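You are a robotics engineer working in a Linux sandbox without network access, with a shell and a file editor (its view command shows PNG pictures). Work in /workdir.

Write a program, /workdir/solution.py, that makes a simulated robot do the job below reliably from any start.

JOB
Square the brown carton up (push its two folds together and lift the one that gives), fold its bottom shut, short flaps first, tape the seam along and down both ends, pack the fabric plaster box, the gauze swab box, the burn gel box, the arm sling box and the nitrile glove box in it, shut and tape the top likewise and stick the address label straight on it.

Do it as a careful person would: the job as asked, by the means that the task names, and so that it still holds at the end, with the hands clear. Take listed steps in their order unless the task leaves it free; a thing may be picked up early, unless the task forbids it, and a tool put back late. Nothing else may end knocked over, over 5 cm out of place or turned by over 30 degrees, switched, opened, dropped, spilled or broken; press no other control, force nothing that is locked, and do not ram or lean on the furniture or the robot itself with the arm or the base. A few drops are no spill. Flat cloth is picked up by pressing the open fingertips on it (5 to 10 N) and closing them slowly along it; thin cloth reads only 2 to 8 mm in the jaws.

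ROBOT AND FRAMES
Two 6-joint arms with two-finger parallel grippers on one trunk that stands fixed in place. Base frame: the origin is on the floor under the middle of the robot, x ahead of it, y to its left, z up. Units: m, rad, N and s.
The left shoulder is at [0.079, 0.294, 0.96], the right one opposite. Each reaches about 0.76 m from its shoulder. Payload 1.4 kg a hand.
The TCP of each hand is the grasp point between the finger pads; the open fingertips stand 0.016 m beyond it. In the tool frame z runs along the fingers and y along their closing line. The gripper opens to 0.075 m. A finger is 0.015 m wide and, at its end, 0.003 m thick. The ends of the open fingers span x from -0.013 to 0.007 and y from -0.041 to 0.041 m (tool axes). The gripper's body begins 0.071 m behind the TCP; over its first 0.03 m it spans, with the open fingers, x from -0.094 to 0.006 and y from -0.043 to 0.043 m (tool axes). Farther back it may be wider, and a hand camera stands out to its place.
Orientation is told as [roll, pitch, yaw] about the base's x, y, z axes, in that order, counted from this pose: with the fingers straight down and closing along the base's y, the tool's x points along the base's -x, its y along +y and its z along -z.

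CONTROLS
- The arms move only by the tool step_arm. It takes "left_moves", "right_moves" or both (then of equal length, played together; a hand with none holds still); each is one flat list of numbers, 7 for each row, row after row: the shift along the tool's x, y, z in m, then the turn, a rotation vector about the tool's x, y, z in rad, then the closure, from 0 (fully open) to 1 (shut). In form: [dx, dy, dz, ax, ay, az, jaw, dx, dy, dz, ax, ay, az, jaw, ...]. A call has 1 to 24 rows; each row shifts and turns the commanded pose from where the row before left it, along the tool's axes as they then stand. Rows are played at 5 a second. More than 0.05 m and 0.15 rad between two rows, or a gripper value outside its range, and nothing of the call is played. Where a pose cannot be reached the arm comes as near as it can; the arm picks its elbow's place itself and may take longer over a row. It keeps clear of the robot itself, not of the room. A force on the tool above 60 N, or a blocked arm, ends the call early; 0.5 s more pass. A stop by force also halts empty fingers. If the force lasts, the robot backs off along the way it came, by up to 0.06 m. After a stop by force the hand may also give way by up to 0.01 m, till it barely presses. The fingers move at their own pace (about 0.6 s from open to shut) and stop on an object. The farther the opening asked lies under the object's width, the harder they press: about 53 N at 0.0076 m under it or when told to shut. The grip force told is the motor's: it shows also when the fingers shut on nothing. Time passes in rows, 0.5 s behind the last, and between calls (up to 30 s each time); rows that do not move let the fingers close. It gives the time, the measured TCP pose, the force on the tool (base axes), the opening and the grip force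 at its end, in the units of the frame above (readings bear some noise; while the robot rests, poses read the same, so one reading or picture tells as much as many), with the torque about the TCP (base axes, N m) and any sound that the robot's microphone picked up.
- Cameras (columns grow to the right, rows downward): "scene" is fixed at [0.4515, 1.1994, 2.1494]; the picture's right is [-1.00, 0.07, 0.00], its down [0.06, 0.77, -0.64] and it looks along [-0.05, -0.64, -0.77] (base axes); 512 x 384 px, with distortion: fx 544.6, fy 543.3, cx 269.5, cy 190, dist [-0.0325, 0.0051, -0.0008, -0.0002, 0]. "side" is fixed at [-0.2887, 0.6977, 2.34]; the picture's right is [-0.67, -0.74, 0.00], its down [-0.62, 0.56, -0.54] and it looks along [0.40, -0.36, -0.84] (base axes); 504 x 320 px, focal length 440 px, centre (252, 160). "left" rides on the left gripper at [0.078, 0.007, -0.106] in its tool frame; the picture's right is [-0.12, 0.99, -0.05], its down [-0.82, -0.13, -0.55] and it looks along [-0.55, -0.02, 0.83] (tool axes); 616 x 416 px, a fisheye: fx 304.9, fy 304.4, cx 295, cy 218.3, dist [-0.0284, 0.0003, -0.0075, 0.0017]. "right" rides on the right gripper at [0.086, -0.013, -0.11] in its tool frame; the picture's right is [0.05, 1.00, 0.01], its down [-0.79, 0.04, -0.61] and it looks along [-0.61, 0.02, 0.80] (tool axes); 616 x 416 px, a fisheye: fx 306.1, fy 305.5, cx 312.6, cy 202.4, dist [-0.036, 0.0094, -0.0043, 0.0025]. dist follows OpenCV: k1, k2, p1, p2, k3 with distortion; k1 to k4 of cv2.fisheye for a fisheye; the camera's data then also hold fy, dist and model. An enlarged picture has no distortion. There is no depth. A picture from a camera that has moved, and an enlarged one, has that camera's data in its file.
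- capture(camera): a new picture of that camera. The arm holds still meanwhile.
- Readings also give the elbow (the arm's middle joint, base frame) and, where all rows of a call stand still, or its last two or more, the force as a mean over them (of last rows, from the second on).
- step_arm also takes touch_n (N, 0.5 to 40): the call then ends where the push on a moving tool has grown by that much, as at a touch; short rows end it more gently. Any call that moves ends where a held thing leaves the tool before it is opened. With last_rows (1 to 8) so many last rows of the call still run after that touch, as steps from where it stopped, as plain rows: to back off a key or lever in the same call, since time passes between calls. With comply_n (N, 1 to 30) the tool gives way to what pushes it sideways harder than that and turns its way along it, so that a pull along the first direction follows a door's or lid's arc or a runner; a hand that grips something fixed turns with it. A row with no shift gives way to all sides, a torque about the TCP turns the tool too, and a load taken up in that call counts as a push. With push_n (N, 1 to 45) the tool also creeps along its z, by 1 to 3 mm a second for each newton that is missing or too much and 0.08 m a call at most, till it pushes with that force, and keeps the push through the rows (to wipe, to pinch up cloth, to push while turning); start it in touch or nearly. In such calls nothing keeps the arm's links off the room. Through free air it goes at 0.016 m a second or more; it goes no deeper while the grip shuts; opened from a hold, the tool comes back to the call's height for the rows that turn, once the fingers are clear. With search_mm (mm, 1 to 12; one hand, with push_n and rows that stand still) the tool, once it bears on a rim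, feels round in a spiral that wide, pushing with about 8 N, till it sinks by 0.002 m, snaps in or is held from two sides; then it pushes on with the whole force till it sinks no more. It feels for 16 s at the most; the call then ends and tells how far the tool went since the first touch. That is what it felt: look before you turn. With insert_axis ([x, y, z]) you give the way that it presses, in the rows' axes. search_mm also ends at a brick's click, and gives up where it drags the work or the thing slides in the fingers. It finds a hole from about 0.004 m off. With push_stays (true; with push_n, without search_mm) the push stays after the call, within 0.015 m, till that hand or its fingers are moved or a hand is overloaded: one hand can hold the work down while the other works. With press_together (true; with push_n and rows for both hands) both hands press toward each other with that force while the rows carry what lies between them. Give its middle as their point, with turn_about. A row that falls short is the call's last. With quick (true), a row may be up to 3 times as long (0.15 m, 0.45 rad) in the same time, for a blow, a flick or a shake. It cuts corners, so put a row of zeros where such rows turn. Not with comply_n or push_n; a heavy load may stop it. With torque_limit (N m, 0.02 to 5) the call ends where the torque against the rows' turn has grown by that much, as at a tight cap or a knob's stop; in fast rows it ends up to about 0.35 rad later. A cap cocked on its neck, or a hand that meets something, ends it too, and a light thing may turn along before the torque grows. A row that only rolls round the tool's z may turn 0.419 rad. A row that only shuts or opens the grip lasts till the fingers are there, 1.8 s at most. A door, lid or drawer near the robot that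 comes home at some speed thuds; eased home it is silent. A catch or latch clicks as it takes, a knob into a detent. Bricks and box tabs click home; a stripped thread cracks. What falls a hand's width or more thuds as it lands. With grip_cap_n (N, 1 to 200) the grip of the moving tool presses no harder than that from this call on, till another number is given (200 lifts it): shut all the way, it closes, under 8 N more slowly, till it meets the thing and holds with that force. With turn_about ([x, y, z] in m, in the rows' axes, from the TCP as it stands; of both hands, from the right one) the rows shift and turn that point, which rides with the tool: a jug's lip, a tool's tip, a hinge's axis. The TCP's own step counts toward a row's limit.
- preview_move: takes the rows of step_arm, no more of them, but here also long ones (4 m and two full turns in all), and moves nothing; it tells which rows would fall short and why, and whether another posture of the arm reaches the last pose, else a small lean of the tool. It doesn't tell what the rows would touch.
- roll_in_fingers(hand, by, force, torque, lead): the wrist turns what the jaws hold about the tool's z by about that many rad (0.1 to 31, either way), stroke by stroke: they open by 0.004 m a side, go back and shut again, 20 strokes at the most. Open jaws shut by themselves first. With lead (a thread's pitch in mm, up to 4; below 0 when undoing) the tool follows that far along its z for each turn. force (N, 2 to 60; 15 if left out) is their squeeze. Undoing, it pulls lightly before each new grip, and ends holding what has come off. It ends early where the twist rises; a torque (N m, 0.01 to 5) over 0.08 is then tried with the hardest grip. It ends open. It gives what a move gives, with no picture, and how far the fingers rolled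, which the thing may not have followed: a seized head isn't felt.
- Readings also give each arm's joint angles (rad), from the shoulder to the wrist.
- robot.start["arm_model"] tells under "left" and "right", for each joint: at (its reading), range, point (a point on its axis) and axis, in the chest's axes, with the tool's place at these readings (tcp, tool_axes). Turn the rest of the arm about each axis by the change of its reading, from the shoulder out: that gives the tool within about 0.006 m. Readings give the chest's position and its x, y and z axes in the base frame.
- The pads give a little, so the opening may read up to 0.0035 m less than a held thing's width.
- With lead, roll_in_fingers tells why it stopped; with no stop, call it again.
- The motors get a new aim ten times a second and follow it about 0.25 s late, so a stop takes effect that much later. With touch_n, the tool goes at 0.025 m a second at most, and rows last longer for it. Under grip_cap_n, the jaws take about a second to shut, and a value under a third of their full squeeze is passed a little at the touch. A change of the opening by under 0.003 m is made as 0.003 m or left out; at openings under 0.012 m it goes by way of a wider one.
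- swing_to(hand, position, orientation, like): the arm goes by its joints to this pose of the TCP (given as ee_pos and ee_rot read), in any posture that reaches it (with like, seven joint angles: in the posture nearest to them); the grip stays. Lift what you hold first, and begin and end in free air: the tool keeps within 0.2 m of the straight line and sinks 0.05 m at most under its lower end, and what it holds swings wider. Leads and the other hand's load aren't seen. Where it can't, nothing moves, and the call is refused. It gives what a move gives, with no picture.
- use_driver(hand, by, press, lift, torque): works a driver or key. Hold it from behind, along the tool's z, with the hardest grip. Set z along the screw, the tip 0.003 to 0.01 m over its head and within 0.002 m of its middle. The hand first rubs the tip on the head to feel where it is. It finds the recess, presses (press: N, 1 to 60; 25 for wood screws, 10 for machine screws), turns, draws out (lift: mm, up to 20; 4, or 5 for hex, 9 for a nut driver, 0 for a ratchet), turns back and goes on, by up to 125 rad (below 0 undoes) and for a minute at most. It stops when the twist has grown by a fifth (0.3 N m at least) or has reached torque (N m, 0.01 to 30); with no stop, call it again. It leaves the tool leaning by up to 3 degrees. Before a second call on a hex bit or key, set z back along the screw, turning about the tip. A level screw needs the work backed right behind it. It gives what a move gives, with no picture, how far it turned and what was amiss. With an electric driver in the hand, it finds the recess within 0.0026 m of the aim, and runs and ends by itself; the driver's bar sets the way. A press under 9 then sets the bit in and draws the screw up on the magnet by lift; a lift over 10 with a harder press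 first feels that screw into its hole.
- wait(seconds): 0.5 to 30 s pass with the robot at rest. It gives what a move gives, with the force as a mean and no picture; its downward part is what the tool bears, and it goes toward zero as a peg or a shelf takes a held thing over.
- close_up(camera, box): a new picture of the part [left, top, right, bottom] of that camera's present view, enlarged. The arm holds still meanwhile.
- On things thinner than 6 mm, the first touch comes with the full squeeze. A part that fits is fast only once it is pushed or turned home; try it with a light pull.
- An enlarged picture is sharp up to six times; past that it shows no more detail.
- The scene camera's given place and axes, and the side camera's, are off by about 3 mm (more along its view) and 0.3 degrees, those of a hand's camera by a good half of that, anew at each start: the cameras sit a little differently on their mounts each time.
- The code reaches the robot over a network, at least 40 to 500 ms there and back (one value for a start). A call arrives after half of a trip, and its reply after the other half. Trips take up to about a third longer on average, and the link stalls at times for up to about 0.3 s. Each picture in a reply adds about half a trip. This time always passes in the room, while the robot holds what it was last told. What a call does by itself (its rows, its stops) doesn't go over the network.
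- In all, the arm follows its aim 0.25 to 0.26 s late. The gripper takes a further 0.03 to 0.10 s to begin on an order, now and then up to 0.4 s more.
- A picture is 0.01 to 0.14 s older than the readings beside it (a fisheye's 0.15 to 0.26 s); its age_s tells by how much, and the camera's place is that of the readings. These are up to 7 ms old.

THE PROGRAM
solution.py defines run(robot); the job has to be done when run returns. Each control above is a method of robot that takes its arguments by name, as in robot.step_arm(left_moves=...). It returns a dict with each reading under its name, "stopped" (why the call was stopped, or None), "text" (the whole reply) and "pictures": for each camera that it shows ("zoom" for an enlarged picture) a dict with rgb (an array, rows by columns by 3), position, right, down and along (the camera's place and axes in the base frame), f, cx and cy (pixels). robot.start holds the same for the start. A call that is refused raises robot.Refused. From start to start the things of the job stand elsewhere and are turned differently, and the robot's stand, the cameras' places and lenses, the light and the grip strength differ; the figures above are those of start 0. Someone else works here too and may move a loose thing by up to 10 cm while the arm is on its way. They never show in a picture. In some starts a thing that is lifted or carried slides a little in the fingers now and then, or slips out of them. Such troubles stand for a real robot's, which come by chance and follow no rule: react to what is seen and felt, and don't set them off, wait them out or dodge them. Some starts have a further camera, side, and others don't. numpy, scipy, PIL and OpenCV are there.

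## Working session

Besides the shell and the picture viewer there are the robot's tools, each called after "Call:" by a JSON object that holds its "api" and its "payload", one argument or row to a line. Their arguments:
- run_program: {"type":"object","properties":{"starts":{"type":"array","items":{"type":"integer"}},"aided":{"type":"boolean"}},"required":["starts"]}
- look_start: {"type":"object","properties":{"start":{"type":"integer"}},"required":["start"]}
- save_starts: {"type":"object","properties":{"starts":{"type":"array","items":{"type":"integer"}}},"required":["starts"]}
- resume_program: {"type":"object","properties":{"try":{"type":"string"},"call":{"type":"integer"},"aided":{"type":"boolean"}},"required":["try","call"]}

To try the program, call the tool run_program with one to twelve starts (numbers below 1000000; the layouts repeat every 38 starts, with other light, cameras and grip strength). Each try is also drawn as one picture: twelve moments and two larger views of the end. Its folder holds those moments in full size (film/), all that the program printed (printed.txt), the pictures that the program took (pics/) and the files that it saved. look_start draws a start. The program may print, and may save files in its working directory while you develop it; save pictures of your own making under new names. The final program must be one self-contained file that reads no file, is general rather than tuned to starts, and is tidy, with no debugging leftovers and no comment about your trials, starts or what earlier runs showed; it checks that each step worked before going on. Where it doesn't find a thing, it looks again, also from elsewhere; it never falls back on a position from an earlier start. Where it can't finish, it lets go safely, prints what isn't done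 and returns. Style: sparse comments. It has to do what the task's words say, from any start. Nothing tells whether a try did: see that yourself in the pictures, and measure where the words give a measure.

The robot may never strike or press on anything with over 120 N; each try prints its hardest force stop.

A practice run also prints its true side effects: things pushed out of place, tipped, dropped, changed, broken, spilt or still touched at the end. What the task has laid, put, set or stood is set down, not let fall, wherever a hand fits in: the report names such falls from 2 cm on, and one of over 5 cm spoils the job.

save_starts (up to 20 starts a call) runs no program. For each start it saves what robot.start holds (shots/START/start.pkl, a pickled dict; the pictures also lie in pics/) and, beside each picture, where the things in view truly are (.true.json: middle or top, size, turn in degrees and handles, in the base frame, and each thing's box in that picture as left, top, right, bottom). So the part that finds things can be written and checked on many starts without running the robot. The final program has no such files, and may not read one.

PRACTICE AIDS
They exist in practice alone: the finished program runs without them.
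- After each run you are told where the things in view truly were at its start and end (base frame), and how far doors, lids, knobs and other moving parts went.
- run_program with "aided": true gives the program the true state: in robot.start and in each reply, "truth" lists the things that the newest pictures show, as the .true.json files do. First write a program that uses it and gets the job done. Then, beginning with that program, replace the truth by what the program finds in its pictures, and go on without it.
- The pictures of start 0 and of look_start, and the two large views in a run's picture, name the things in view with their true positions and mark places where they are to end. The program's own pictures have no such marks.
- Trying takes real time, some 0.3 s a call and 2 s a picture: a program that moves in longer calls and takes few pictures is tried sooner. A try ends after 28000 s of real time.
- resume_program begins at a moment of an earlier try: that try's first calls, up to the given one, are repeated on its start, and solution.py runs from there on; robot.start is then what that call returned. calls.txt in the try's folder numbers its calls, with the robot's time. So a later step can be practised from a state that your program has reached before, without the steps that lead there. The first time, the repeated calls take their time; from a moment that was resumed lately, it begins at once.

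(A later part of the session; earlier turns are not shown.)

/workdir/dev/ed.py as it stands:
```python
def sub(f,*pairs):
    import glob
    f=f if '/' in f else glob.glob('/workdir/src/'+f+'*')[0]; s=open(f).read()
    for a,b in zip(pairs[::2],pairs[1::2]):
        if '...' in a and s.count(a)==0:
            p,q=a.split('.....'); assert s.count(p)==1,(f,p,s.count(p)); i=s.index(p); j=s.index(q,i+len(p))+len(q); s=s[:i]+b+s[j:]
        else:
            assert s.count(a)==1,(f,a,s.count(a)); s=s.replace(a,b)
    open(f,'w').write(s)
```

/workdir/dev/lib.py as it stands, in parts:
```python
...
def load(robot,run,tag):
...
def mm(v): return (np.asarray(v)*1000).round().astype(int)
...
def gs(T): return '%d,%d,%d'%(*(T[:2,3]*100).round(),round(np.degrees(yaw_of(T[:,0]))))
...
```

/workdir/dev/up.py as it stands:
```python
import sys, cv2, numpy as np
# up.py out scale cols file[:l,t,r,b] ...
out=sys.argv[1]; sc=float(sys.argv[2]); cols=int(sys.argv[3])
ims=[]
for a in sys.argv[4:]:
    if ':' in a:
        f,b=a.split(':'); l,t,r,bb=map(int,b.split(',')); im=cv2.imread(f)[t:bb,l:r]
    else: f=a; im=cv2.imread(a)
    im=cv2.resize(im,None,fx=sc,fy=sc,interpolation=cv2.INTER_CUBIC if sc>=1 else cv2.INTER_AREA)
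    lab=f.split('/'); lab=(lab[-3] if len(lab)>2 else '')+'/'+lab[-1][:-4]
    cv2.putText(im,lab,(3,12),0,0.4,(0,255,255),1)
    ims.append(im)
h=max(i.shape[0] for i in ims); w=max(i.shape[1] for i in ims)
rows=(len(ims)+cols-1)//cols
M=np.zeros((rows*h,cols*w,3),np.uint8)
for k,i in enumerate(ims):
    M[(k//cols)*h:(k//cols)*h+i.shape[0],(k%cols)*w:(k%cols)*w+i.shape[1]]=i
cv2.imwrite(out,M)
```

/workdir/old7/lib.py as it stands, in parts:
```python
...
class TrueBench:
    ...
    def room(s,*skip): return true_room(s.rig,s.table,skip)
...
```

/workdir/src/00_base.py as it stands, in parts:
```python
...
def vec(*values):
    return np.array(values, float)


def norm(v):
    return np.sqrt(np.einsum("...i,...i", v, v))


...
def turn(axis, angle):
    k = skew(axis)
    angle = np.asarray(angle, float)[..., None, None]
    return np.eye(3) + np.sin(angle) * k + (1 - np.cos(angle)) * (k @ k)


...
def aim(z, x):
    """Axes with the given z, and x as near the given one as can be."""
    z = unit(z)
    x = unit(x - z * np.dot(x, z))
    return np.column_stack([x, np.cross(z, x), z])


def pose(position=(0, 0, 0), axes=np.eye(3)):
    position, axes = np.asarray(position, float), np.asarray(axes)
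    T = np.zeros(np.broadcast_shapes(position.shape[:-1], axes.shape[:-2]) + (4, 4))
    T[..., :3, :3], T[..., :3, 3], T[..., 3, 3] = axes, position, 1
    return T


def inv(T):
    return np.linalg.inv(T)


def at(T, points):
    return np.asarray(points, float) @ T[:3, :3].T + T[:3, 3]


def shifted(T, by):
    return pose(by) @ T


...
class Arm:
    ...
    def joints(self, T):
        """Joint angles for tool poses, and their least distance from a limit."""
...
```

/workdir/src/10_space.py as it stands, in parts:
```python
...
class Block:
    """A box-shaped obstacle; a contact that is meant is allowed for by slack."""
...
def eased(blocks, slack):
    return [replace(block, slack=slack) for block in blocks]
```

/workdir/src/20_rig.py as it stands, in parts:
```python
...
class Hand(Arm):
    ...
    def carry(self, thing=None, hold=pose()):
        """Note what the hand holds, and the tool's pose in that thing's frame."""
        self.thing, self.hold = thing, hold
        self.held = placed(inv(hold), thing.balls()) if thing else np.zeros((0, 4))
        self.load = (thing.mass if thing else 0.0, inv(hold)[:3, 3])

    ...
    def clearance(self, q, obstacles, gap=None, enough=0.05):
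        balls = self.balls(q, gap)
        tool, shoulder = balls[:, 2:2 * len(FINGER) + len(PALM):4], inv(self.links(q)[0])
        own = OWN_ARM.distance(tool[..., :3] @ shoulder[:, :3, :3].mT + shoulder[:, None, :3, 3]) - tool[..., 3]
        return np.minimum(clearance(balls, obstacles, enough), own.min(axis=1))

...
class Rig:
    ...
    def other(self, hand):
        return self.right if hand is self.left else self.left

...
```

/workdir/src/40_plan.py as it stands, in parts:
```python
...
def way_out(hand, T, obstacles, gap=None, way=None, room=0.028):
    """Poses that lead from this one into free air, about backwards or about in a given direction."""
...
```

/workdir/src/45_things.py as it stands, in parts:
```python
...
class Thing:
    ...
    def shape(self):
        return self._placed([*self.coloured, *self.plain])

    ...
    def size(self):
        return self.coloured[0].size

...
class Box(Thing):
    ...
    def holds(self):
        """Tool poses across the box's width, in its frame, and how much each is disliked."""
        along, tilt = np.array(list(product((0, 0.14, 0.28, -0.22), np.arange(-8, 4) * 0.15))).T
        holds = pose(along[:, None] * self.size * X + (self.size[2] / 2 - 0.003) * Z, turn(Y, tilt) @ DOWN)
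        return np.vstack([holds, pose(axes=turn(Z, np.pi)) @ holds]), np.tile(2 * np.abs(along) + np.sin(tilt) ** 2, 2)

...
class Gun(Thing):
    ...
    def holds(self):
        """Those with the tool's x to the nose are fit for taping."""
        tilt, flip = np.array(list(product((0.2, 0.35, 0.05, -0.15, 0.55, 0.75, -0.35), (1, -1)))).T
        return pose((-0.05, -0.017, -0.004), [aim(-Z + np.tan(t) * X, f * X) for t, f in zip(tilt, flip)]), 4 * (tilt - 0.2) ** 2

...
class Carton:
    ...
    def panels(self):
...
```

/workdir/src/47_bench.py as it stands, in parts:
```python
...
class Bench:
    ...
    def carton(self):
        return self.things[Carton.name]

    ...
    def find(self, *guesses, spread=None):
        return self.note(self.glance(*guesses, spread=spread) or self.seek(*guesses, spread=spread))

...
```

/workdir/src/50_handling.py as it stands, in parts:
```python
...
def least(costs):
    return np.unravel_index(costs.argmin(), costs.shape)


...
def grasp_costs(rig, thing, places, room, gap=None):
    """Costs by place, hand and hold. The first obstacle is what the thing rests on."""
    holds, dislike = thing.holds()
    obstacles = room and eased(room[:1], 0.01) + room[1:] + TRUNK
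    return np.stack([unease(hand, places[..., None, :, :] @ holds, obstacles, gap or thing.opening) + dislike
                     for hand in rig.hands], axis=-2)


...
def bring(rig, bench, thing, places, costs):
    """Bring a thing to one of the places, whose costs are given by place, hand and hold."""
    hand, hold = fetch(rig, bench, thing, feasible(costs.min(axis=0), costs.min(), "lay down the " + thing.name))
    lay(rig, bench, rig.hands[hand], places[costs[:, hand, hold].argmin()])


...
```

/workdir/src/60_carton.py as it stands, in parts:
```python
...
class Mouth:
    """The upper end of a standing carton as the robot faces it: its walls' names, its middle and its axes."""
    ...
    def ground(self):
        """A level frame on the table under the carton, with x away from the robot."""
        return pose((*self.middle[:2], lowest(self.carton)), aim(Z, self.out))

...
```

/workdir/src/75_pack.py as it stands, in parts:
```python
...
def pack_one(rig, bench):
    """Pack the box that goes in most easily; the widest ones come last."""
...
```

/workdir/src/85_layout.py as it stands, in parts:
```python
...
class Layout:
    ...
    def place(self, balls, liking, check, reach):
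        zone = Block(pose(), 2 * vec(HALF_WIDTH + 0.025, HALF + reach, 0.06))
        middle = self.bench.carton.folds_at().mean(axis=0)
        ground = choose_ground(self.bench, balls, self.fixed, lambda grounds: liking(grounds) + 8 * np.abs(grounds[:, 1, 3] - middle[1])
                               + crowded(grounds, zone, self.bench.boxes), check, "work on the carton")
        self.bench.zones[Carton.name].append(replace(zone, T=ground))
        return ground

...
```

```bash
cd /workdir && python3 dev/up.py view/a.png 1 2 runs/132_start181/fit/683.jpg runs/132_start181/fit/728.jpg runs/132_start181/fit/743.jpg runs/132_start181/fit/749.jpg; ls runs/132_start181/pics | sed -n 1,3p; ls runs/132_start181/pics | wc -l; cat src/45_things.py
```

```text
000_left.json
000_left.png
000_right.json
552


# ---------------------------------------------------------------- the things

CARD = 0.003
LENGTH, WIDTH, FLAP = 0.22, 0.15, 0.076
HALF, HALF_WIDTH = 0.1135, 0.0785
LONG_PIVOT, SHORT_PIVOT = 0.0505, 0.047
WALLS = ("front", "right", "back", "left")
BOTTOM, TOP = -1, 1
FLAPS = list(product(WALLS, (BOTTOM, TOP)))
FLAT = np.pi / 2

BROWN = Colour((0.15, -0.24), (0.33, -0.52), 0.05)
WHITE = Colour((-0.01, -0.02), (0.04, -0.07), 0.05, 5.0)
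RED = Colour((0.48, -0.03), (1.15, -0.09), 0.14)


def nudged(T, x):
    """Shifted by x[:3] and turned about z, y and x by as much as follows."""
    return pose(T[:3, 3] + x[:3], exp(np.r_[x[3:6], 0, 0][2::-1]) @ T[:3, :3])


def doubt(place, shear=0.02, bottom=0.03, top=0.03):
    """How far a carton may be from where it is thought to be, and its flaps from their angles."""
    return vec(place, place, 0.001, 7 * place, shear, *[bottom, top] * 4)


def lowest(thing):
    return min(block.corners[:, 2].min() for block in thing.blocks())


def resting(thing, T, height):
    thing = replace(thing, T=T)
    return replace(thing, T=shifted(T, (height - lowest(thing)) * Z))


@dataclass
class Thing:
    """A rigid thing: the parts that have its colour, its other parts with clear edges, and the rest of its bulk."""
    name: str
    colour: Colour
    coloured: list
    plain: list = ()
    bulk: list = ()
    T: np.ndarray = field(default_factory=pose)
    mass: float = 0.0
    spread, enough, needed, ample, wariness = vec(0.006, 0.006, 0.0007, 0.08), 0.27, 0.27, 0.54, 0.0

    def _placed(self, parts):
        return [replace(part, T=self.T @ part.T) for part in parts]

    def painted(self):
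        return self._placed(self.coloured)

    def shape(self):
        return self._placed([*self.coloured, *self.plain])

    def blocks(self):
        return self.shape() + self._placed(self.bulk)

    def varied(self, x):
        return replace(self, T=nudged(self.T, x))

    def postures(self):
        """How else it may lie after a mishap."""
        return []

    @property
    def size(self):
        return self.coloured[0].size

    @property
    def top(self):
        """The middle of the upper face of its biggest part."""
        part = max(self.shape(), key=lambda part: part.size.prod())
        return vec(*part.T[:2, 3], part.corners[:, 2].max())


class Box(Thing):
    opening, least_gap, half_turn, needed = OPEN_WIDTH, 0.015, np.pi / 2, 0.42

    def holds(self):
        """Tool poses across the box's width, in its frame, and how much each is disliked."""
        along, tilt = np.array(list(product((0, 0.14, 0.28, -0.22), np.arange(-8, 4) * 0.15))).T
        holds = pose(along[:, None] * self.size * X + (self.size[2] / 2 - 0.003) * Z, turn(Y, tilt) @ DOWN)
        return np.vstack([holds, pose(axes=turn(Z, np.pi)) @ holds]), np.tile(2 * np.abs(along) + np.sin(tilt) ** 2, 2)

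    def balls(self):
        radius = self.size[2] / 2
        x, y, _ = np.maximum(self.size / 2 - 0.8 * radius, 0)
        return np.vstack([string((-x, side, 0), (x, side, 0), radius, 3) for side in (-y, y)])

    def varied(self, x):
        return replace(self, T=nudged(self.T, x[:6]), coloured=[Block(pose(), self.size * (1 + np.sum(x[6:])))])

    def postures(self):
        return [replace(self, coloured=[Block(pose(), self.size[order])]) for order in ([0, 2, 1], [1, 2, 0])]


class Gun(Thing):
    """The tape gun lies on its side: x runs to its nose, z up from the middle of the roll."""
    opening, least_gap, half_turn, ample = 0.06, 0.011, np.pi, 0.4

    @property
    def finger_room(self):
        return Block(self.T @ pose((-0.05, -0.017, 0)), vec(0.08, 0.11, 0.05))

    def holds(self):
        """Those with the tool's x to the nose are fit for taping."""
        tilt, flip = np.array(list(product((0.2, 0.35, 0.05, -0.15, 0.55, 0.75, -0.35), (1, -1)))).T
        return pose((-0.05, -0.017, -0.004), [aim(-Z + np.tan(t) * X, f * X) for t, f in zip(tilt, flip)]), 4 * (tilt - 0.2) ** 2

    def balls(self):
        return np.vstack([string((-0.14, -0.017, 0), (-0.04, -0.017, 0), 0.017, 5), string((0.1, -0.04, 0), (0.125, -0.045, 0), 0.033, 2),
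                          [(*(ROLL + 0.026 * turn(Z, k * np.pi / 4) @ X), 0.033) for k in range(8)]])


class Label(Thing):
    """x runs from the free end to the end that rests on the feeder."""
    opening, least_gap, half_turn = 0.04, -np.inf, np.pi / 2

    def holds(self):
        bearing, flip = np.array(list(product(np.arange(-0.9, 0.91, 0.15), (1, -1)))).T
        return pose((-0.045, 0, 0), [aim(turn(Z, b) @ X, f * turn(Z, b) @ Y) for b, f in zip(bearing, flip)]), 3 * bearing ** 2

    def balls(self):
        return np.vstack([string((-0.02, y, 0), (0.04, y, -0.025), 0.01, 3) for y in (-0.024, 0.024)])


@dataclass
class Carton:
    """x runs from the left wall to the right one, y to the front wall, z to the top; shear is 90 degrees when square."""
    T: np.ndarray
    shear: float = np.pi / 2
    folds: dict = field(default_factory=dict)
    colour: Colour = BROWN
    taped: frozenset = frozenset()
    name, half_turn, enough, needed, ample, wariness = "carton", np.pi / 2, 0.33, 0.33, 0.39, 0.15

    @property
    def play(self):
        """How far it may shear by itself: a tube with no flap folded creeps."""
        return 0.07 if self.shear > 0.5 and max(self.folds.values(), default=0) < 0.9 else 0.02

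    @property
    def spread(self):
        return doubt(0.006, self.play)

    def wall(self, name):
        """A frame in the wall's middle with y outward and z to the top, and the wall's length."""
        slant = WIDTH * vec(np.cos(self.shear), -np.sin(self.shear), 0)
        corners = vec(-LENGTH / 2, WIDTH / 2, 0) + np.array([0 * X, LENGTH * X, LENGTH * X + slant, slant, 0 * X])
        a, b = corners[WALLS.index(name):][:2]
        return self.T @ pose((a + b) / 2, aim(Z, b - a)) @ pose((0, 0.002, 0)), norm(b - a)

    def flap(self, name, end, fold=None):
        """A frame in the middle of the flap's crease with y out of its outer face and z to its free edge."""
        T, length = self.wall(name)
        fold = self.folds.get((name, end), 0) if fold is None else fold
        pivot = LONG_PIVOT if length > 0.2 else SHORT_PIVOT
        return T @ pose((0, 0, end * pivot), np.diag([end, 1, end]) @ turn(X, fold)), length - 0.006

    def folds_at(self):
        """The middles of the two edges along which the carton was laid flat."""
        return at(self.T, [(-LENGTH / 2, WIDTH / 2, 0),
                           (LENGTH / 2 + WIDTH * np.cos(self.shear), WIDTH * (0.5 - np.sin(self.shear)), 0)])

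    def folded(self, end, **folds):
        return replace(self, folds={**self.folds, **{(name, end): fold for name, fold in folds.items()}})

    def squared(self, within):
        """Forced square within an angle, about its middle."""
        other = replace(self, shear=np.clip(self.shear, FLAT - within, FLAT + within))
        return replace(other, T=shifted(self.T, np.mean(self.folds_at() - other.folds_at(), axis=0)))

    def sealed(self, end):
        return replace(self.folded(end, **dict.fromkeys(WALLS, FLAT)), taped=self.taped | {end})

    def panels(self):
        out = {}
        for name in WALLS:
            T, length = self.wall(name)
            out[name] = Block(T, vec(length, CARD, 2 * (LONG_PIVOT if length > 0.2 else SHORT_PIVOT)))
            for end in (BOTTOM, TOP):
                T, length = self.flap(name, end)
                out[name, end] = Block(T @ pose((0, 0, FLAP / 2)), vec(length, CARD, FLAP))
        return out

    def blocks(self, *touched, slack=0.012):
        return [replace(block, slack=slack * (key in touched)) for key, block in self.panels().items()]

    shape = painted = blocks

    def varied(self, x):
        folds = {flap: self.folds.get(flap, 0) + change for flap, change in zip(FLAPS, x[5:]) if flap[1] not in self.taped}
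        return replace(self, T=nudged(self.T, x[:4]), shear=self.shear + np.sum(x[4:5]), folds={**self.folds, **folds})

    def postures(self):
        if self.shear < rad(80) and abs(self.T[2, 2]) < 0.7:
            return [replace(self, shear=shear) for shear in rad([2, 15, 35, 60, 85])]
        return [replace(self, T=self.T @ pose(axes=turn(X, angle))) for angle in (FLAT, -FLAT)]

    def gauged(self, flap, views, hiders):
        """With a flap at the angle where the pictures show its outline best, however far that is from where it should be."""
        folds, expected = rad(np.arange(-45, 106, 2)), self.folds.get(flap, 0)
        frames, length = self.flap(*flap, folds)
        outline = np.vstack([string((-0.44, 0, 1), (0.44, 0, 1), 0, 7), *(string((x, 0, 0.3), (x, 0, 0.9), 0, 7) for x in (-0.5, 0.5))])
        face = np.array(list(product(np.linspace(-0.42, 0.42, 5), [0], (0.3, 0.6, 0.88), [0])))
        outline, face = (placed(frames, part * (length, 0, FLAP, 0))[..., :3] for part in (outline, face))
        outline = np.dstack([outline, frames[:, :3, np.repeat((0, 2, 2), 7)].mT])
        rest = [panel for key, panel in self.panels().items() if key != flap]
        panels = [Block(T @ pose(FLAP / 2 * Z), vec(length, CARD, FLAP)) for T in frames]
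        score = -3 * np.minimum(np.abs(folds - expected) / 0.3, 1)
        for view in views:
            eye, others = view.T[:3, 3], edges_of(rest)
            others = others[view.sees(others[:, :3], rest + hiders)]
            alone = view.sees(face, hiders) & ~np.any([panel.hides(eye, 2 * face - eye) for panel in rest], axis=0)
            score += ((self.colour.likeness(view.tones_at(view.pixels(face))) ** 0.5 - 0.45) * alone).sum(axis=1)
            score += ((shown(view, outline) - 0.6) * view.sees(outline[..., :3], rest + hiders)).sum(axis=1)
            if len(others):
                score -= np.array([panel.hides(eye, others[:, :3]) for panel in panels]) @ (shown(view, others) - 0.6) / 2
        best = folds[score.argmax()]
        return self if abs(best - expected) < 0.1 else replace(self, folds={**self.folds, flap: best})


BOXES = [Box(name, colour, [Block(pose(), vec(*size))]) for name, colour, size in (
    ("nitrile glove box", Colour((0.13, 0.3), (0.3, 0.72), 0.08), (0.077, 0.046, 0.031)),
    ("arm sling box", Colour((-0.45, 0.01), (-1.1, 0.02), 0.1), (0.077, 0.05, 0.029)),
    ("burn gel box", RED, (0.091, 0.033, 0.029)),
    ("fabric plaster box", Colour((0.3, -0.37), (0.66, -0.85), 0.09), (0.082, 0.048, 0.025)),
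    ("gauze swab box", WHITE, (0.067, 0.052, 0.036)))]

ROLL, ROLLER, ROLLER_RADIUS = vec(0.0355, 0.01, 0), vec(0.1415, -0.049, 0), 0.012
FOR_TAPING = [0, 4]
TAPING_GRASPS = np.full((2, 14), 25.0)
TAPING_GRASPS[1, FOR_TAPING] = 1, 0
GUN = Gun("tape gun", RED, [Block(pose((-0.0875, -0.017, 0.001)), vec(0.127, 0.021, 0.029)), Drum(pose(ROLL + 0.006 * Z), vec(0.072, 0.072, 0.036))],
          [Drum(pose(ROLL), vec(0.107, 0.107, 0.048)), Drum(pose(ROLLER - 0.002 * Z), vec(0.023, 0.023, 0.052))],
          [Block(pose((0.11, -0.039, -0.002)), vec(0.08, 0.044, 0.054))], mass=0.48)
LABEL = Label("address label", WHITE, [Block(pose(), vec(0.096, 0.064, 0))])
FEEDER = Label("label feeder", WHITE, LABEL.coloured, [Block(pose((0.039, 0, -0.038)), vec(0.106, 0.118, 0.073))])
LEAFLET = Thing("leaflet", WHITE, [Block(pose(axes=turn(Y, 0.532)) @ pose((0, 0, 0.1505)), vec(0.002, 0.42, 0.301))], (),
                [Block(pose((0.105, 0, 0.01)), vec(0.18, 0.4, 0.02))])
TABLE = Thing("table", WHITE, [Block(pose(), vec(0.541, 1.096, 0))])
```

View /workdir/view/a.png

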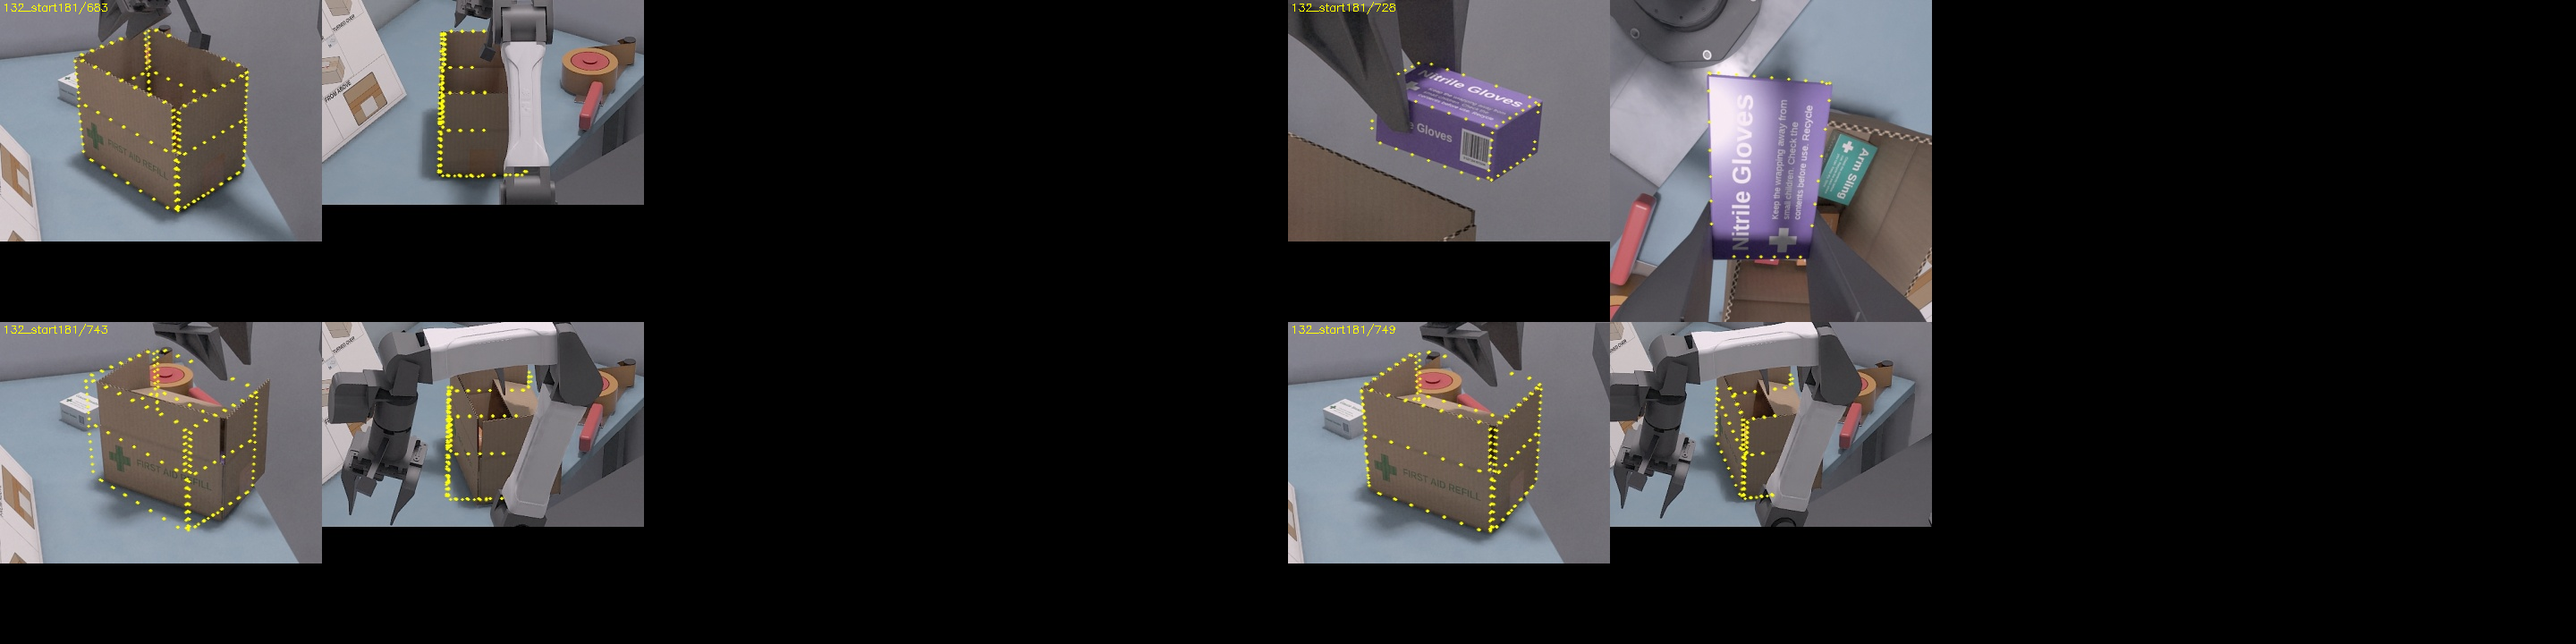

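```bash
cd /workdir && sed -n '/^class Hand/,/^class Rig/p' src/20_rig.py; sed -n '/^class Arm/,$p' src/00_base.py; ls runs/*/ck_10.pkl | wc -l
```

```text
class Hand(Arm):
    """An arm with its calibration, its last order and its last readings."""

    def __init__(self, name, start):
        model = start["arm_model"][name]
        super().__init__(vec(*model["point"][0][:2], model["point"][1][2]) + start["chest position"])
        self.name, self.side = name, 1 if name == "left" else -1
        self.offset, self.shift, self.flex, self.stiction = np.zeros(6), np.zeros(3), FLEX, STICTION
        self.heading, self.trim = np.zeros(6), np.zeros(6)
        self.carry()
        self.read(start)
        self.order, self.adrift = self.told, False
        self.goal = Aim(self.T, OPEN_WIDTH)
        self.lens = View(name, start["pictures"][name])
        self.mount = inv(self.told) @ self.lens.told

    def read(self, reply):
        angles = Rotation.from_euler("xyz", reply[self.name + "_ee_rot"])
        self.told = pose(reply[self.name + "_ee_pos"] + self.shift, angles.as_matrix() @ DOWN)
        self.q = self.joints(self.told)[0]
        self.gap, self.squeeze = reply[self.name + "_gripper_width"], reply[self.name + "_finger_force"]

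    def carry(self, thing=None, hold=pose()):
        """Note what the hand holds, and the tool's pose in that thing's frame."""
        self.thing, self.hold = thing, hold
        self.held = placed(inv(hold), thing.balls()) if thing else np.zeros((0, 4))
        self.load = (thing.mass if thing else 0.0, inv(hold)[:3, 3])

    @property
    def busy(self):
        return bool(self.thing or self.goal.push.any() or self.gap > 0.0015 and self.squeeze > 2)

    @property
    def emptied(self):
        return bool(self.thing) and (self.squeeze < 1 or self.gap < self.thing.least_gap)

    @property
    def strain(self):
        """Joint torques from outside, as the joints' lag behind their order shows them."""
        return (self.q - self.joints(self.order)[0] + self.heading * self.stiction) * STIFFNESS

    @property
    def true_q(self):
        return self.q + self.offset + self.flex * (self.own_weight(self.q) + self.strain)

    @property
    def T(self):
        return self.tool(self.true_q)

    def balls(self, q, gap=None):
        shoulder, elbow, pitch, _, _, tcp = self.links(q)
        tool = np.vstack([tool_balls(self.gap if gap is None else gap), self.held])
        return np.concatenate([placed(T, part) for T, part in zip((tcp, shoulder, elbow, pitch), (tool, *LIMBS))], axis=-2)

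    def clearance(self, q, obstacles, gap=None, enough=0.05):
        balls = self.balls(q, gap)
        tool, shoulder = balls[:, 2:2 * len(FINGER) + len(PALM):4], inv(self.links(q)[0])
        own = OWN_ARM.distance(tool[..., :3] @ shoulder[:, :3, :3].mT + shoulder[:, None, :3, 3]) - tool[..., 3]
        return np.minimum(clearance(balls, obstacles, enough), own.min(axis=1))

    def obstacle(self, T=None, gap=None):
        balls = self.balls(self.true_q if T is None else self.joints(T)[0], gap)
        return Cluster(balls[(balls[:, 3] > 0.009) | (np.arange(len(balls)) % 3 == 0)])

    def weight(self, q):
        return self.torques(q, self.load[1], -9.81 * self.load[0] * Z)

    def weigh(self, centre):
        """The mass that hangs at a point of the tool."""
        per_kilo = self.torques(self.q, centre, -9.81 * Z) / (STICTION * STIFFNESS)
        return per_kilo @ (self.strain / (STICTION * STIFFNESS)) / (per_kilo @ per_kilo)

    def levers(self, point):
        return np.column_stack([self.torques(self.q, point, axis) for axis in (X, Y, Z)])

    def felt(self, point=TIP):
        """The force on a point of the tool, without the load's weight."""
        trust = 1 / (STICTION * STIFFNESS)
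        return np.linalg.lstsq(self.levers(point) * trust[:, None], (self.strain - self.weight(self.q)) * trust)[0]

    @property
    def miss(self):
        return at(self.goal.T, self.goal.point) - at(self.T, self.goal.point)

    def lacking(self):
        """The force that would take the tool's point to its goal."""
        levers = self.levers(self.goal.point)
        return np.linalg.solve(levers.T / STIFFNESS @ levers + np.eye(3) / 1500, self.miss)

    def orders(self, aims):
        """Poses to command so that the soft, sticky joints reach the aims."""
        out, last = [], self.joints(self.goal.T)[0]
        for goal in aims:
            q = self.joints(goal.T)[0]
            self.heading = np.clip(self.heading + (q - last) / 0.003, -1, 1)
            outside = self.weight(q) - self.torques(q, goal.point, goal.push)
            motor = q - self.offset - self.flex * (self.own_weight(q) + outside)
            motor += self.heading * self.stiction + self.trim - outside / STIFFNESS
            out.append(self.tool(np.clip(motor, LOW + 0.004, HIGH - 0.004)))
            last = q
        return out

    def row(self, order, goal):
        step = inv(self.order) @ order
        self.order, self.goal = order, goal
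        return [*step[:3, 3], *log(step[:3, :3]), np.clip(1 - goal.gap / OPEN_WIDTH, 0, 1)]

    def halt(self, gap):
        """After a stop, the measured pose is the commanded one."""
        self.order, self.heading, self.adrift = self.told, np.zeros(6), True
        self.goal = Aim(self.T, gap)


def rows_of(start, aims, counts):
    """Aims for single rows: so many for each leg of the way."""
    out = []
    for goal, count in zip(aims, counts):
        goal = replace(goal, gap=start.gap if goal.gap is None else goal.gap)
        for share in np.arange(1, count + 1) / count:
            out.append(replace(goal, T=between(start.T, goal.T, share),
                               push=start.push + share * (goal.push - start.push)))
        start = goal
    return out


class Rig:
class Arm:
    """Kinematics of one arm; all methods take stacks of poses or joint angles."""

    def __init__(self, base):
        self.base = base

    def links(self, q):
        """Frames at shoulder, elbow, first and second wrist joint, the roll joint and the TCP."""
        q = np.moveaxis(np.asarray(q, float), -1, 0)
        shoulder = pose(self.base, turn(Z, q[0])) @ pose((0.02, 0, 0), turn(Y, q[1]))
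        elbow = shoulder @ pose((0, 0, UPPER), turn(Y, q[2]))
        pitch = elbow @ pose((-0.06, 0, 0.245), turn(Y, q[3]))
        swing = pitch @ pose((0, 0, WRIST), turn(X, q[4]))
        roll = swing @ pose(axes=turn(Z, q[5]))
        return shoulder, elbow, pitch, swing, roll, roll @ pose(WRIST_TO_TCP)

    def tool(self, q):
        return self.links(q)[-1]

    def joints(self, T):
        """Joint angles for tool poses, and their least distance from a limit."""
        w = T[..., :3, 3] - T[..., :3, :3] @ WRIST_TO_TCP - self.base
        q1 = np.arctan2(w[..., 1], w[..., 0])
        M = turn(Z, -q1) @ T[..., :3, :3]
        pitch = wrap(np.arctan2(M[..., 0, 2], M[..., 2, 2]) - 2.4) + 2.4
        x = norm(w[..., :2]) - 0.02 - WRIST * np.sin(pitch)
        z = w[..., 2] - WRIST * np.cos(pitch)
        reach = np.hypot(x, z)
        bend = np.arccos(np.clip((reach ** 2 - UPPER ** 2 - FORE ** 2) / (2 * UPPER * FORE), -1, 1))
        q2 = np.arctan2(x, z) - np.arctan2(FORE * np.sin(bend), UPPER + FORE * np.cos(bend))
        q3 = bend + FORE_BEND
        q = np.stack([q1, q2, q3, pitch - q2 - q3, np.arcsin(np.clip(-M[..., 1, 2], -1, 1)),
                      np.arctan2(M[..., 1, 0], M[..., 1, 1])], axis=-1)
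        return q, np.minimum(np.minimum(q - LOW, HIGH - q).min(axis=-1), (UPPER + FORE - reach) * 10)

    def torques(self, q, point, force):
        """Joint torques of a force at a point given in tool axes."""
        *frames, tcp = self.links(q)
        axes = [Z] + [F[:3, k] for F, k in zip(frames, (1, 1, 1, 0, 2))]
        places = [self.base] + [F[:3, 3] for F in frames]
        return np.sum(np.cross(at(tcp, point) - places, force) * axes, axis=1)

    def own_weight(self, q):
        """Rough joint torques of the arm's own weight."""
        _, elbow, pitch, _, _, tcp = self.links(q)
        masses = ((1.2, elbow[:3, 3], 2), (1.37, pitch[:3, 3], 3), (0.5, at(pitch, (-0.05, 0, 0.11)), 4),
                  (0.55, at(tcp, (-0.044, 0, -0.09)), 6))
        return sum(self.torques(q, at(inv(tcp), place), -9.81 * mass * Z) * (np.arange(6) < joints)
                   for mass, place, joints in masses)
34
```

```bash
cd /workdir && cat > dev/t1.py <<'E'
from lib import *
import lib
_wo=lib.way_out
REC=[]
def wo(hand,T,obstacles,gap=None,way=None,room=0.028):
    p=_wo(hand,T,obstacles,gap,way,room)
    m=Mouth(W.carton); loc=at(inv(m.ground()),np.array(p)[:,:3,3])
    if np.all(np.abs(loc[0,:2])<(.07,.11)):
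        q=hand.joints(np.array(p))[0]
        c=hand.clearance(q,[b for k,b in W.carton.panels().items() if k[1]==TOP],gap,.05)
        REC.append((hand.name[0],sys._getframe(1).f_code.co_name,mm(c),mm(loc[[0,-1]])))
    return p
lib.way_out=wo
for run,ks in eval(sys.argv[1]):
  for k in ks:
    b,w,lay_=load(None,run,str(k)); w.__class__=IdealBench; W=w; REC.clear()
    try: pack_one(b,w)
    except Failed as e: print(e)
    for r in REC[-2:]: print(run,k,r[0],r[1],*r[2],'|',*r[3])
E
dev/py t1.py '[("132_start181",(10,11,12,13)),("132_start149",(10,11,12,13,14))]'
```

```text
132_start181 10 r hover 0 0 0 0 0 4 7 7 7 9 13 19 25 28 | [32 48 46] [ 16  35 202]
132_start181 10 r withdraw -1 1 0 0 0 0 0 4 6 10 14 17 19 27 29 | [31 48 26] [ 12  55 194]
132_start181 11 l hover 3 2 2 2 2 2 2 2 3 7 11 21 30 | [-26 -56  41] [-18 -31 185]
132_start181 11 l withdraw 5 4 1 2 2 2 5 9 11 14 17 18 24 29 | [-26 -56  21] [-13 -63 177]
132_start181 12 l hover 9 9 8 5 5 8 8 8 8 8 8 10 14 20 29 | [ 34 -63  42] [ 25 -52 210]
132_start181 12 l withdraw 4 9 5 7 7 6 6 10 10 12 14 14 15 18 22 27 34 | [ 34 -63  23] [ 18 -66 215]
132_start181 13 r hover 6 13 17 17 20 21 23 16 16 7 -2 -2 9 20 32 | [-23  27  72] [-74  60 239]
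132_start181 13 r withdraw -12 1 5 5 16 16 16 17 18 13 14 9 4 15 28 40 | [-23  27  52] [-65  83 232]
132_start149 10 l hover 13 13 12 13 14 15 15 14 14 14 14 14 15 19 27 34 | [-28 -68  45] [-20 -71 225]
132_start149 10 l withdraw -3 6 9 12 12 13 12 12 13 13 13 13 13 14 16 23 31 | [-28 -68  25] [-20 -76 217]
132_start149 11 r hover 11 12 14 13 10 8 8 8 7 7 7 7 10 16 25 35 | [34 61 48] [ 30  66 228]
132_start149 11 r withdraw -6 5 9 11 11 11 12 13 13 13 13 13 13 14 17 24 32 | [34 61 28] [ 26  73 220]
132_start149 12 l hover 9 9 8 8 7 7 7 7 6 6 8 12 16 28 33 | [ 32 -66  45] [ 28 -49 213]
132_start149 12 l withdraw 7 9 7 8 8 8 10 14 13 15 15 16 17 22 27 32 | [ 32 -66  25] [ 18 -68 205]
132_start149 13 r hover 4 8 12 12 13 11 10 6 0 3 -1 5 15 26 37 | [-22  61  79] [-65 103 247]
132_start149 13 r withdraw -11 -1 3 6 9 11 13 11 13 12 5 6 12 21 30 | [-22  61  59] [-49  83 226]
132_start149 14 l hover 9 9 13 15 15 15 14 14 14 16 20 27 33 | [ -2 -58  76] [-18 -66 220]
132_start149 14 l withdraw 9 9 7 8 10 14 14 13 13 13 13 17 23 30 | [ -2 -58  56] [ -7 -68 212]
```

```bash
cd /workdir && cat > dev/t1.py <<'E'
from lib import *
import lib
def slot_pose(box,mouth,slot,packed):
    along,out,lev=slot
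    return pose(mouth.place(along*(box.size[0]/2+0.009),out*0.031+0.004,FLOOR+box.size[2]/2+0.03*lev),aim(Z,mouth.along))
def pc(rig,box,mouth,slot):
    (along,out,lev),place=slot,slot_pose(box,mouth,slot,[])[:3,3]
    options=product([0],out*vec(0.05,0.18,0.3),(0,0.007,0.014),(0,-0.15,0.15))
    off,lean,lift,yaw=np.array(list(options)).T
    places=pose(place+np.outer(off,mouth.along)+np.outer(0.024*np.abs(lean)+lift,Z),turn(mouth.along,-lean)@turn(Z,yaw)@aim(Z,mouth.along))
    floor=Block(pose(mouth.place(up=FLOOR-0.01)),vec(0.3,0.3,0.02))
    walls=[Block(block.T@pose(0.02*Y),block.size+0.04*Y,0.005 if key in WALLS else 0) for key,block in mouth.carton.panels().items() if key[1]!=BOTTOM]
    costs=grasp_costs(rig,box,places,[floor,*walls],box.size[1]+0.006)
    costs+=np.minimum(grasp_costs(rig,box,shifted(places,0.07*Z),[])-box.holds()[1],8)
    return places,costs+(5*np.abs(lean)+200*lift)[:,None,None]
def one(d):
    run=d.split('/')[-2]
    try: b,w,lay_=load(None,run,'10')
    except Exception as e: return run+' x'
    m=Mouth(w.carton); box=w.things['arm sling box']; s=run[-3:]+' '+gs(m.ground())
    for slot in ((-1,-1,0),(1,-1,0),(0,-1,0),(0,-1,1),(-1,1,0),(1,1,0),(0,1,1)):
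        P,C=pc(b,box,m,slot); k,h,g=least(C); hand=b.hands[h]; hold=box.holds()[0][g]; hand.carry(box,hold); hand.gap=box.size[1]
        p=way_out(hand,P[k]@hold,w.room()+TRUNK,None,Z); c=hand.clearance(hand.joints(np.array(p))[0],[x for k_,x in w.carton.panels().items() if k_[1]==TOP],None,.05)
        s+=' | %s%3d %2d %2d'%(hand.name[0],min(C.min(),999),mm(c[3:].min()),mm(norm((p[-1]-p[0])[:2,3]))); hand.carry()
    return s
if __name__=='__main__':
    from multiprocessing import Pool
    with Pool(2) as p:
        for s in p.map(one,sorted(glob.glob('/workdir/runs/1[23]*/ck_10.pkl'))): print(s)
E
dev/py t1.py
```

```text
123 36,-1,45 | l  3  5  9 | r106  1 17 | l106  0 28 | r  4 13 35 | l  3  7 16 | r  4  5 12 | r  3 18 19
129 51,-2,39 | l  2  7  6 | r106  1 47 | r107 -6 68 | r  8 -8 62 | l  3  6 14 | r  5  0 18 | r  3 19 19
130 43,-2,52 | l  3  5  6 | r107  3 46 | r106  0 29 | r  6  0 52 | l  3  7 12 | r  6  0 20 | r  3 18 22
131 41,-18,10 | l  4  8 17 | r106 -2 23 | r106  0 33 | r  4 17 15 | l  5  5 26 | r  4  5 13 | r  3 19 27
133 36,-7,26 | l  3  5  8 | r106 -2 26 | l106 -1 29 | r  4 14 24 | l  3  7 12 | r  4  5 16 | r  3 19 19
134 46,-8,39 | l  3  7  6 | r106  0 47 | r106  0 28 | r  4 15 26 | l  3  9 17 | r  7  2 18 | r  3 19 21
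145 46,-6,40 | l  3  6  6 | r106  1 41 | r106 -1 28 | r  4 18 22 | l  3  9 13 | r  6  5 12 | r  3 18 17
146 42,-11,32 | l  2  7 10 | r106  1 27 | r107 -1 30 | r  4 13 30 | l  3  8  9 | r  5  1 15 | r  3 19 18
147 44,-1,49 | l  2  6  6 | r106  4 52 | r106 -1 37 | r  4  8 36 | l  3  9 15 | r  7  4  9 | r  3 20 18
148 41,-6,30 | l  2  6 10 | r105  1 17 | r107  0 29 | r  4 14 26 | l  3  8  9 | r  4  2 19 | r  3 20 22
149 51,-3,26 | l  3  7  9 | r105  5 28 | r110 -12 71 | r 14 -15 88 | l  3  9 14 | r  4  5 13 | r  3 18 17
150 46,-4,33 | l  3  6  9 | r105  1 26 | r107  0 37 | r  4  6 42 | l  3  9 17 | r  5  4 10 | r  3 19 17
151 44,-16,25 | l  5  9  8 | r107  0 15 | r107  0 29 | r  4 14 23 | r  4  7 12 | r  5  1 17 | r  3 20 27
181 47,-2,45 | l  3  5  8 | r107  1 40 | r106 -2 28 | r  8 -8 74 | l  3  5 14 | r  5  0 24 | r  3 18 19
```

```bash
cd /workdir && cat > src/75_pack.py <<'E'


# ---------------------------------------------------------------- packing

FLOOR = -0.0965
SLOTS = ((-1, -1, 0), (-1, 1, 0), (1, 1, 0), (-0.8, -1, 1), (0, 1, 1))  # along, row, layer; no hand fits into the near left quarter


def beneath(slot, packed):
    """The greatest length, width and height of the boxes that a slot rests on."""
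    return np.max([box.size for other, box in packed.items() if other[1] == slot[1] and other[2] < slot[2]] or [0.03 * slot[2] * Z], axis=0)


def slot_pose(box, mouth, slot, packed):
    up = FLOOR + beneath(slot, packed)[2] + box.size[2] / 2
    return pose(mouth.place(slot[0] * (box.size[0] / 2 + 0.009), slot[1] * 0.031 + 0.004, up), aim(Z, mouth.along))


def packing_costs(rig, box, mouth, slot, packed):
    """Poses in which a box may be let go in a slot, and their costs."""
    lean, lift, yaw = np.array(list(product(slot[1] * vec(0.05, 0.18, 0.3), (0, 0.007, 0.014), (0, -0.15, 0.15)))).T
    places = pose(slot_pose(box, mouth, slot, packed)[:3, 3] + np.outer(0.024 * np.abs(lean) + lift, Z),
                  turn(mouth.along, -lean) @ turn(Z, yaw) @ aim(Z, mouth.along))
    floor = Block(pose(mouth.place(up=FLOOR - 0.01)), vec(0.3, 0.3, 0.02))
    for slack in (0, 0.003, 0.006):
        walls = [Block(block.T @ pose(0.02 * Y), block.size + 0.04 * Y, 0.005 if key in WALLS else slack)
                 for key, block in mouth.carton.panels().items() if key[1] != BOTTOM]
        room = [floor, *walls, *eased([other.shape()[0] for other in packed.values()], 0.015)]
        costs = grasp_costs(rig, box, places, room, box.size[1] + 0.006) + 1000 * slack
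        if costs.min() < 100:
            break
    costs += np.minimum(grasp_costs(rig, box, shifted(places, 0.07 * Z), []) - box.holds()[1], 8)
    return places, costs + (5 * np.abs(lean) + 200 * lift)[:, None, None]


def stacking_cost(packed):
    """Stacks should be steady, and low enough for the short flaps to be bent in over them."""
    cost = 0.0
    for slot, box in packed.items():
        _, width, height = beneath(slot, packed)
        cost += slot[2] * (np.interp(height + box.size[2], (0.05, 0.068, 0.15), (0, 2 - 3 * slot[0], 150)) + 150 * max(box.size[1] - width, 0))
    return cost


def open_slots(packed):
    free = [slot for slot in SLOTS if slot not in packed]
    return [slot for slot in free if not any(other[1] == slot[1] and other[2] < slot[2] for other in free)]


def count_packed(bench, mouth):
    for box in bench.boxes:
        if np.all(np.abs(at(inv(mouth.ground()), box.T[:3, 3]))[:2] < (HALF_WIDTH, HALF)):
            places = {slot: slot_pose(box, mouth, slot, bench.packed) for slot in open_slots(bench.packed)}
            slot = min(places, key=lambda slot: norm((places[slot] - box.T)[:2, 3]))
            bench.packed[slot] = replace(bench.things.pop(box.name), T=places[slot])


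def pack_one(rig, bench):
    """Share the free slots out among the boxes, and pack the one that goes in most easily."""
    mouth, plans = Mouth(bench.find(bench.carton)), {}
    count_packed(bench, mouth)
    free = [slot for slot in SLOTS if slot not in bench.packed]
    for box, slot in product(bench.boxes, free):
        first = grasp_costs(rig, box, box.T, bench.room(box))
        places, costs = packing_costs(rig, box, mouth, slot, bench.packed)
        plans[slot, box.name] = (np.min(np.minimum(first, HANDY) + costs) + 20 * (first.min() > 100) + 5 * slot[2], box, places, costs)
    if free:
        sharing = min((dict(zip(free, boxes)) for boxes in permutations(bench.boxes)),
                      key=lambda shared: stacking_cost(bench.packed | shared) + sum(plans[slot, shared[slot].name][0] for slot in free))
        bring(rig, bench, *min((plans[slot, sharing[slot].name] for slot in open_slots(bench.packed)), key=lambda plan: plan[0])[1:])
        count_packed(bench, mouth)
E
sed -n 1,22p src/00_base.py; grep -n "QUARTERS\|ON_TOP\|free_slots" src/* dev/lib.py
```

```text
"""Erect a carton, tape its bottom, pack five boxes, tape its top and label it."""
import re
from dataclasses import dataclass, field, replace
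from functools import cached_property, partial
from itertools import cycle, product

import cv2
import numpy as np
from scipy import sparse
from scipy.ndimage import map_coordinates
from scipy.optimize import least_squares
from scipy.sparse.csgraph import connected_components, dijkstra
from scipy.spatial.distance import cdist
from scipy.spatial.transform import Rotation

X, Y, Z = np.eye(3)
DOWN = np.diag([-1.0, 1.0, -1.0])
rad = np.radians


class Failed(Exception):
    """A step could not be done."""
src/85_layout.py:112:                then = np.min([packing_costs(rig, box, self.packing, slot, [])[1].min(axis=0) for slot in QUARTERS], axis=0)
```

```bash
cd /workdir && cat > dev/t2.py <<'E'
from ed import *
sub('00','import cycle, product','import cycle, permutations, product')
sub('85','slot, [])[1].min(axis=0) for slot in QUARTERS]','slot, {})[1].min(axis=0) for slot in open_slots({})]')
sub('75','''    return [slot for slot in free if not any(other[1] == slot[1] and other[2] < slot[2] for other in free)]''','''    return [slot for slot in free if slot[2] == free[0][2]]''',' + 5 * slot[2], box',', box')
E
dev/py t2.py; cat > dev/t1.py <<'E'
from lib import *
import lib
_wo=lib.way_out
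REC=[]
def wo(hand,T,obstacles,gap=None,way=None,room=0.028):
    p=_wo(hand,T,obstacles,gap,way,room)
    m=Mouth(W[0].carton); loc=at(inv(m.ground()),np.array(p)[:,:3,3])
    if np.all(np.abs(loc[0,:2])<(.07,.11)) and sys._getframe(1).f_code.co_name=='hover':
        q=hand.joints(np.array(p))[0]
        c=hand.clearance(q,[b for k,b in W[0].carton.panels().items() if k[1]==TOP],gap,.05)
        REC.append('%s %s %d/%d'%(hand.name[0],hand.thing.name[:2],mm(c[3:].min()),mm(norm(loc[0,:2]-loc[-1,:2]))))
    return p
lib.way_out=wo
W=[0]
def one(d):
    run=d.split('/')[-2]
    b,w,lay_=load(None,run,'10'); w.__class__=IdealBench; W[0]=w; REC.clear(); n=b.n
    try:
        for k in range(5): pack_one(b,w)
    except Failed as e: REC.append(str(e))
    return run[-3:]+' '+gs(Mouth(w.carton).ground())+' %d '%(b.n-n)+' | '.join('%d %s'%(SLOTS.index(s),r) for s,r in zip(list(w.packed)+[SLOTS[0]],REC))
if __name__=='__main__':
    from multiprocessing import Pool
    with Pool(2) as p:
        for s in p.map(one,sorted(glob.glob('/workdir/runs/1[23]*/ck_10.pkl'))): print(s)
E
time dev/py t1.py
```

```text
123 36,-1,45 133 2 r ni 6/12 | 1 r ni 6/15 | 0 l ga 1/23 | 3 l ga 1/21 | 4 l ar 5/9 | 0 l ar 5/6
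129 51,-2,39 152 1 l ga 6/16 | 0 l ga 6/16 | 2 l ar 7/6 | 4 l ar 7/3 | 3 r bu 1/20 | 0 r bu 1/22
130 43,-2,52 133 0 l fa 6/10 | 1 l fa 6/10 | 2 l ni 7/14 | 4 l ni 7/12 | 3 r ga 0/21 | 0 r ga 0/21
131 41,-18,10 175 2 r fa 4/20 | 0 r fa 4/14 | 1 l ni -8/36 | 4 l ni -7/40 | 3 r ga 6/18 | 0 r ga 6/20
133 36,-7,26 150 2 r bu 2/19 | 0 r bu 2/21 | 1 l fa 6/10 | 3 l fa 6/16 | 4 l ar 7/12 | 0 l ar 7/14
134 46,-8,39 194 2 r ni 5/9 | 0 r ni 5/9 | 1 l fa 6/6 | 3 l fa 6/6 | 4 l ga 7/16 | 0 l ga 7/21
145 46,-6,40 219 0 l fa 5/3 | 1 l fa 5/6 | 2 r ni 8/10 | 3 r ni 8/13 | 4 r ga 4/15 | 0 r ga 4/15
146 42,-11,32 152 2 r bu 1/14 | 1 r bu 1/14 | 0 l ga 6/15 | 4 l ga 7/14 | 3 l ar 7/10 | 0 l ar 7/9
147 44,-1,49 151 2 r fa 5/8 | 1 r fa 5/6 | 0 l bu 3/20 | 3 l bu 3/18 | 4 l ar 6/6 | 0 l ar 6/6
148 41,-6,30 219 2 r ga 16/16 | 0 r ga 17/18 | 1 l ar 6/10 | 4 l ar 6/6 | 3 l ni 9/10 | 0 l ni 9/9
149 51,-3,26 200 0 l ni 12/7 | 2 l ni 13/9 | 1 r fa 7/12 | 3 r fa 7/7 | 4 l ga 7/16 | 0 l ga 7/16
150 46,-4,33 174 2 r bu 5/10 | 0 r bu 5/11 | 1 l fa 2/22 | 4 l fa 2/22 | 3 l ga 7/21 | 0 l ga 7/17
151 44,-16,25 175 2 r ni 5/16 | 1 r ni 5/16 | 0 l ga 2/33 | 4 l ga 2/26 | 3 l fa 11/10 | 0 l fa 12/12
181 47,-2,45 200 2 r ar 0/24 | 0 r ar 0/21 | 1 l fa 6/14 | 4 l fa 6/16 | 3 l ga 5/20 | 0 l ga 5/23
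real	5m11.080s
user	8m46.437s
sys	0m0.965s
```

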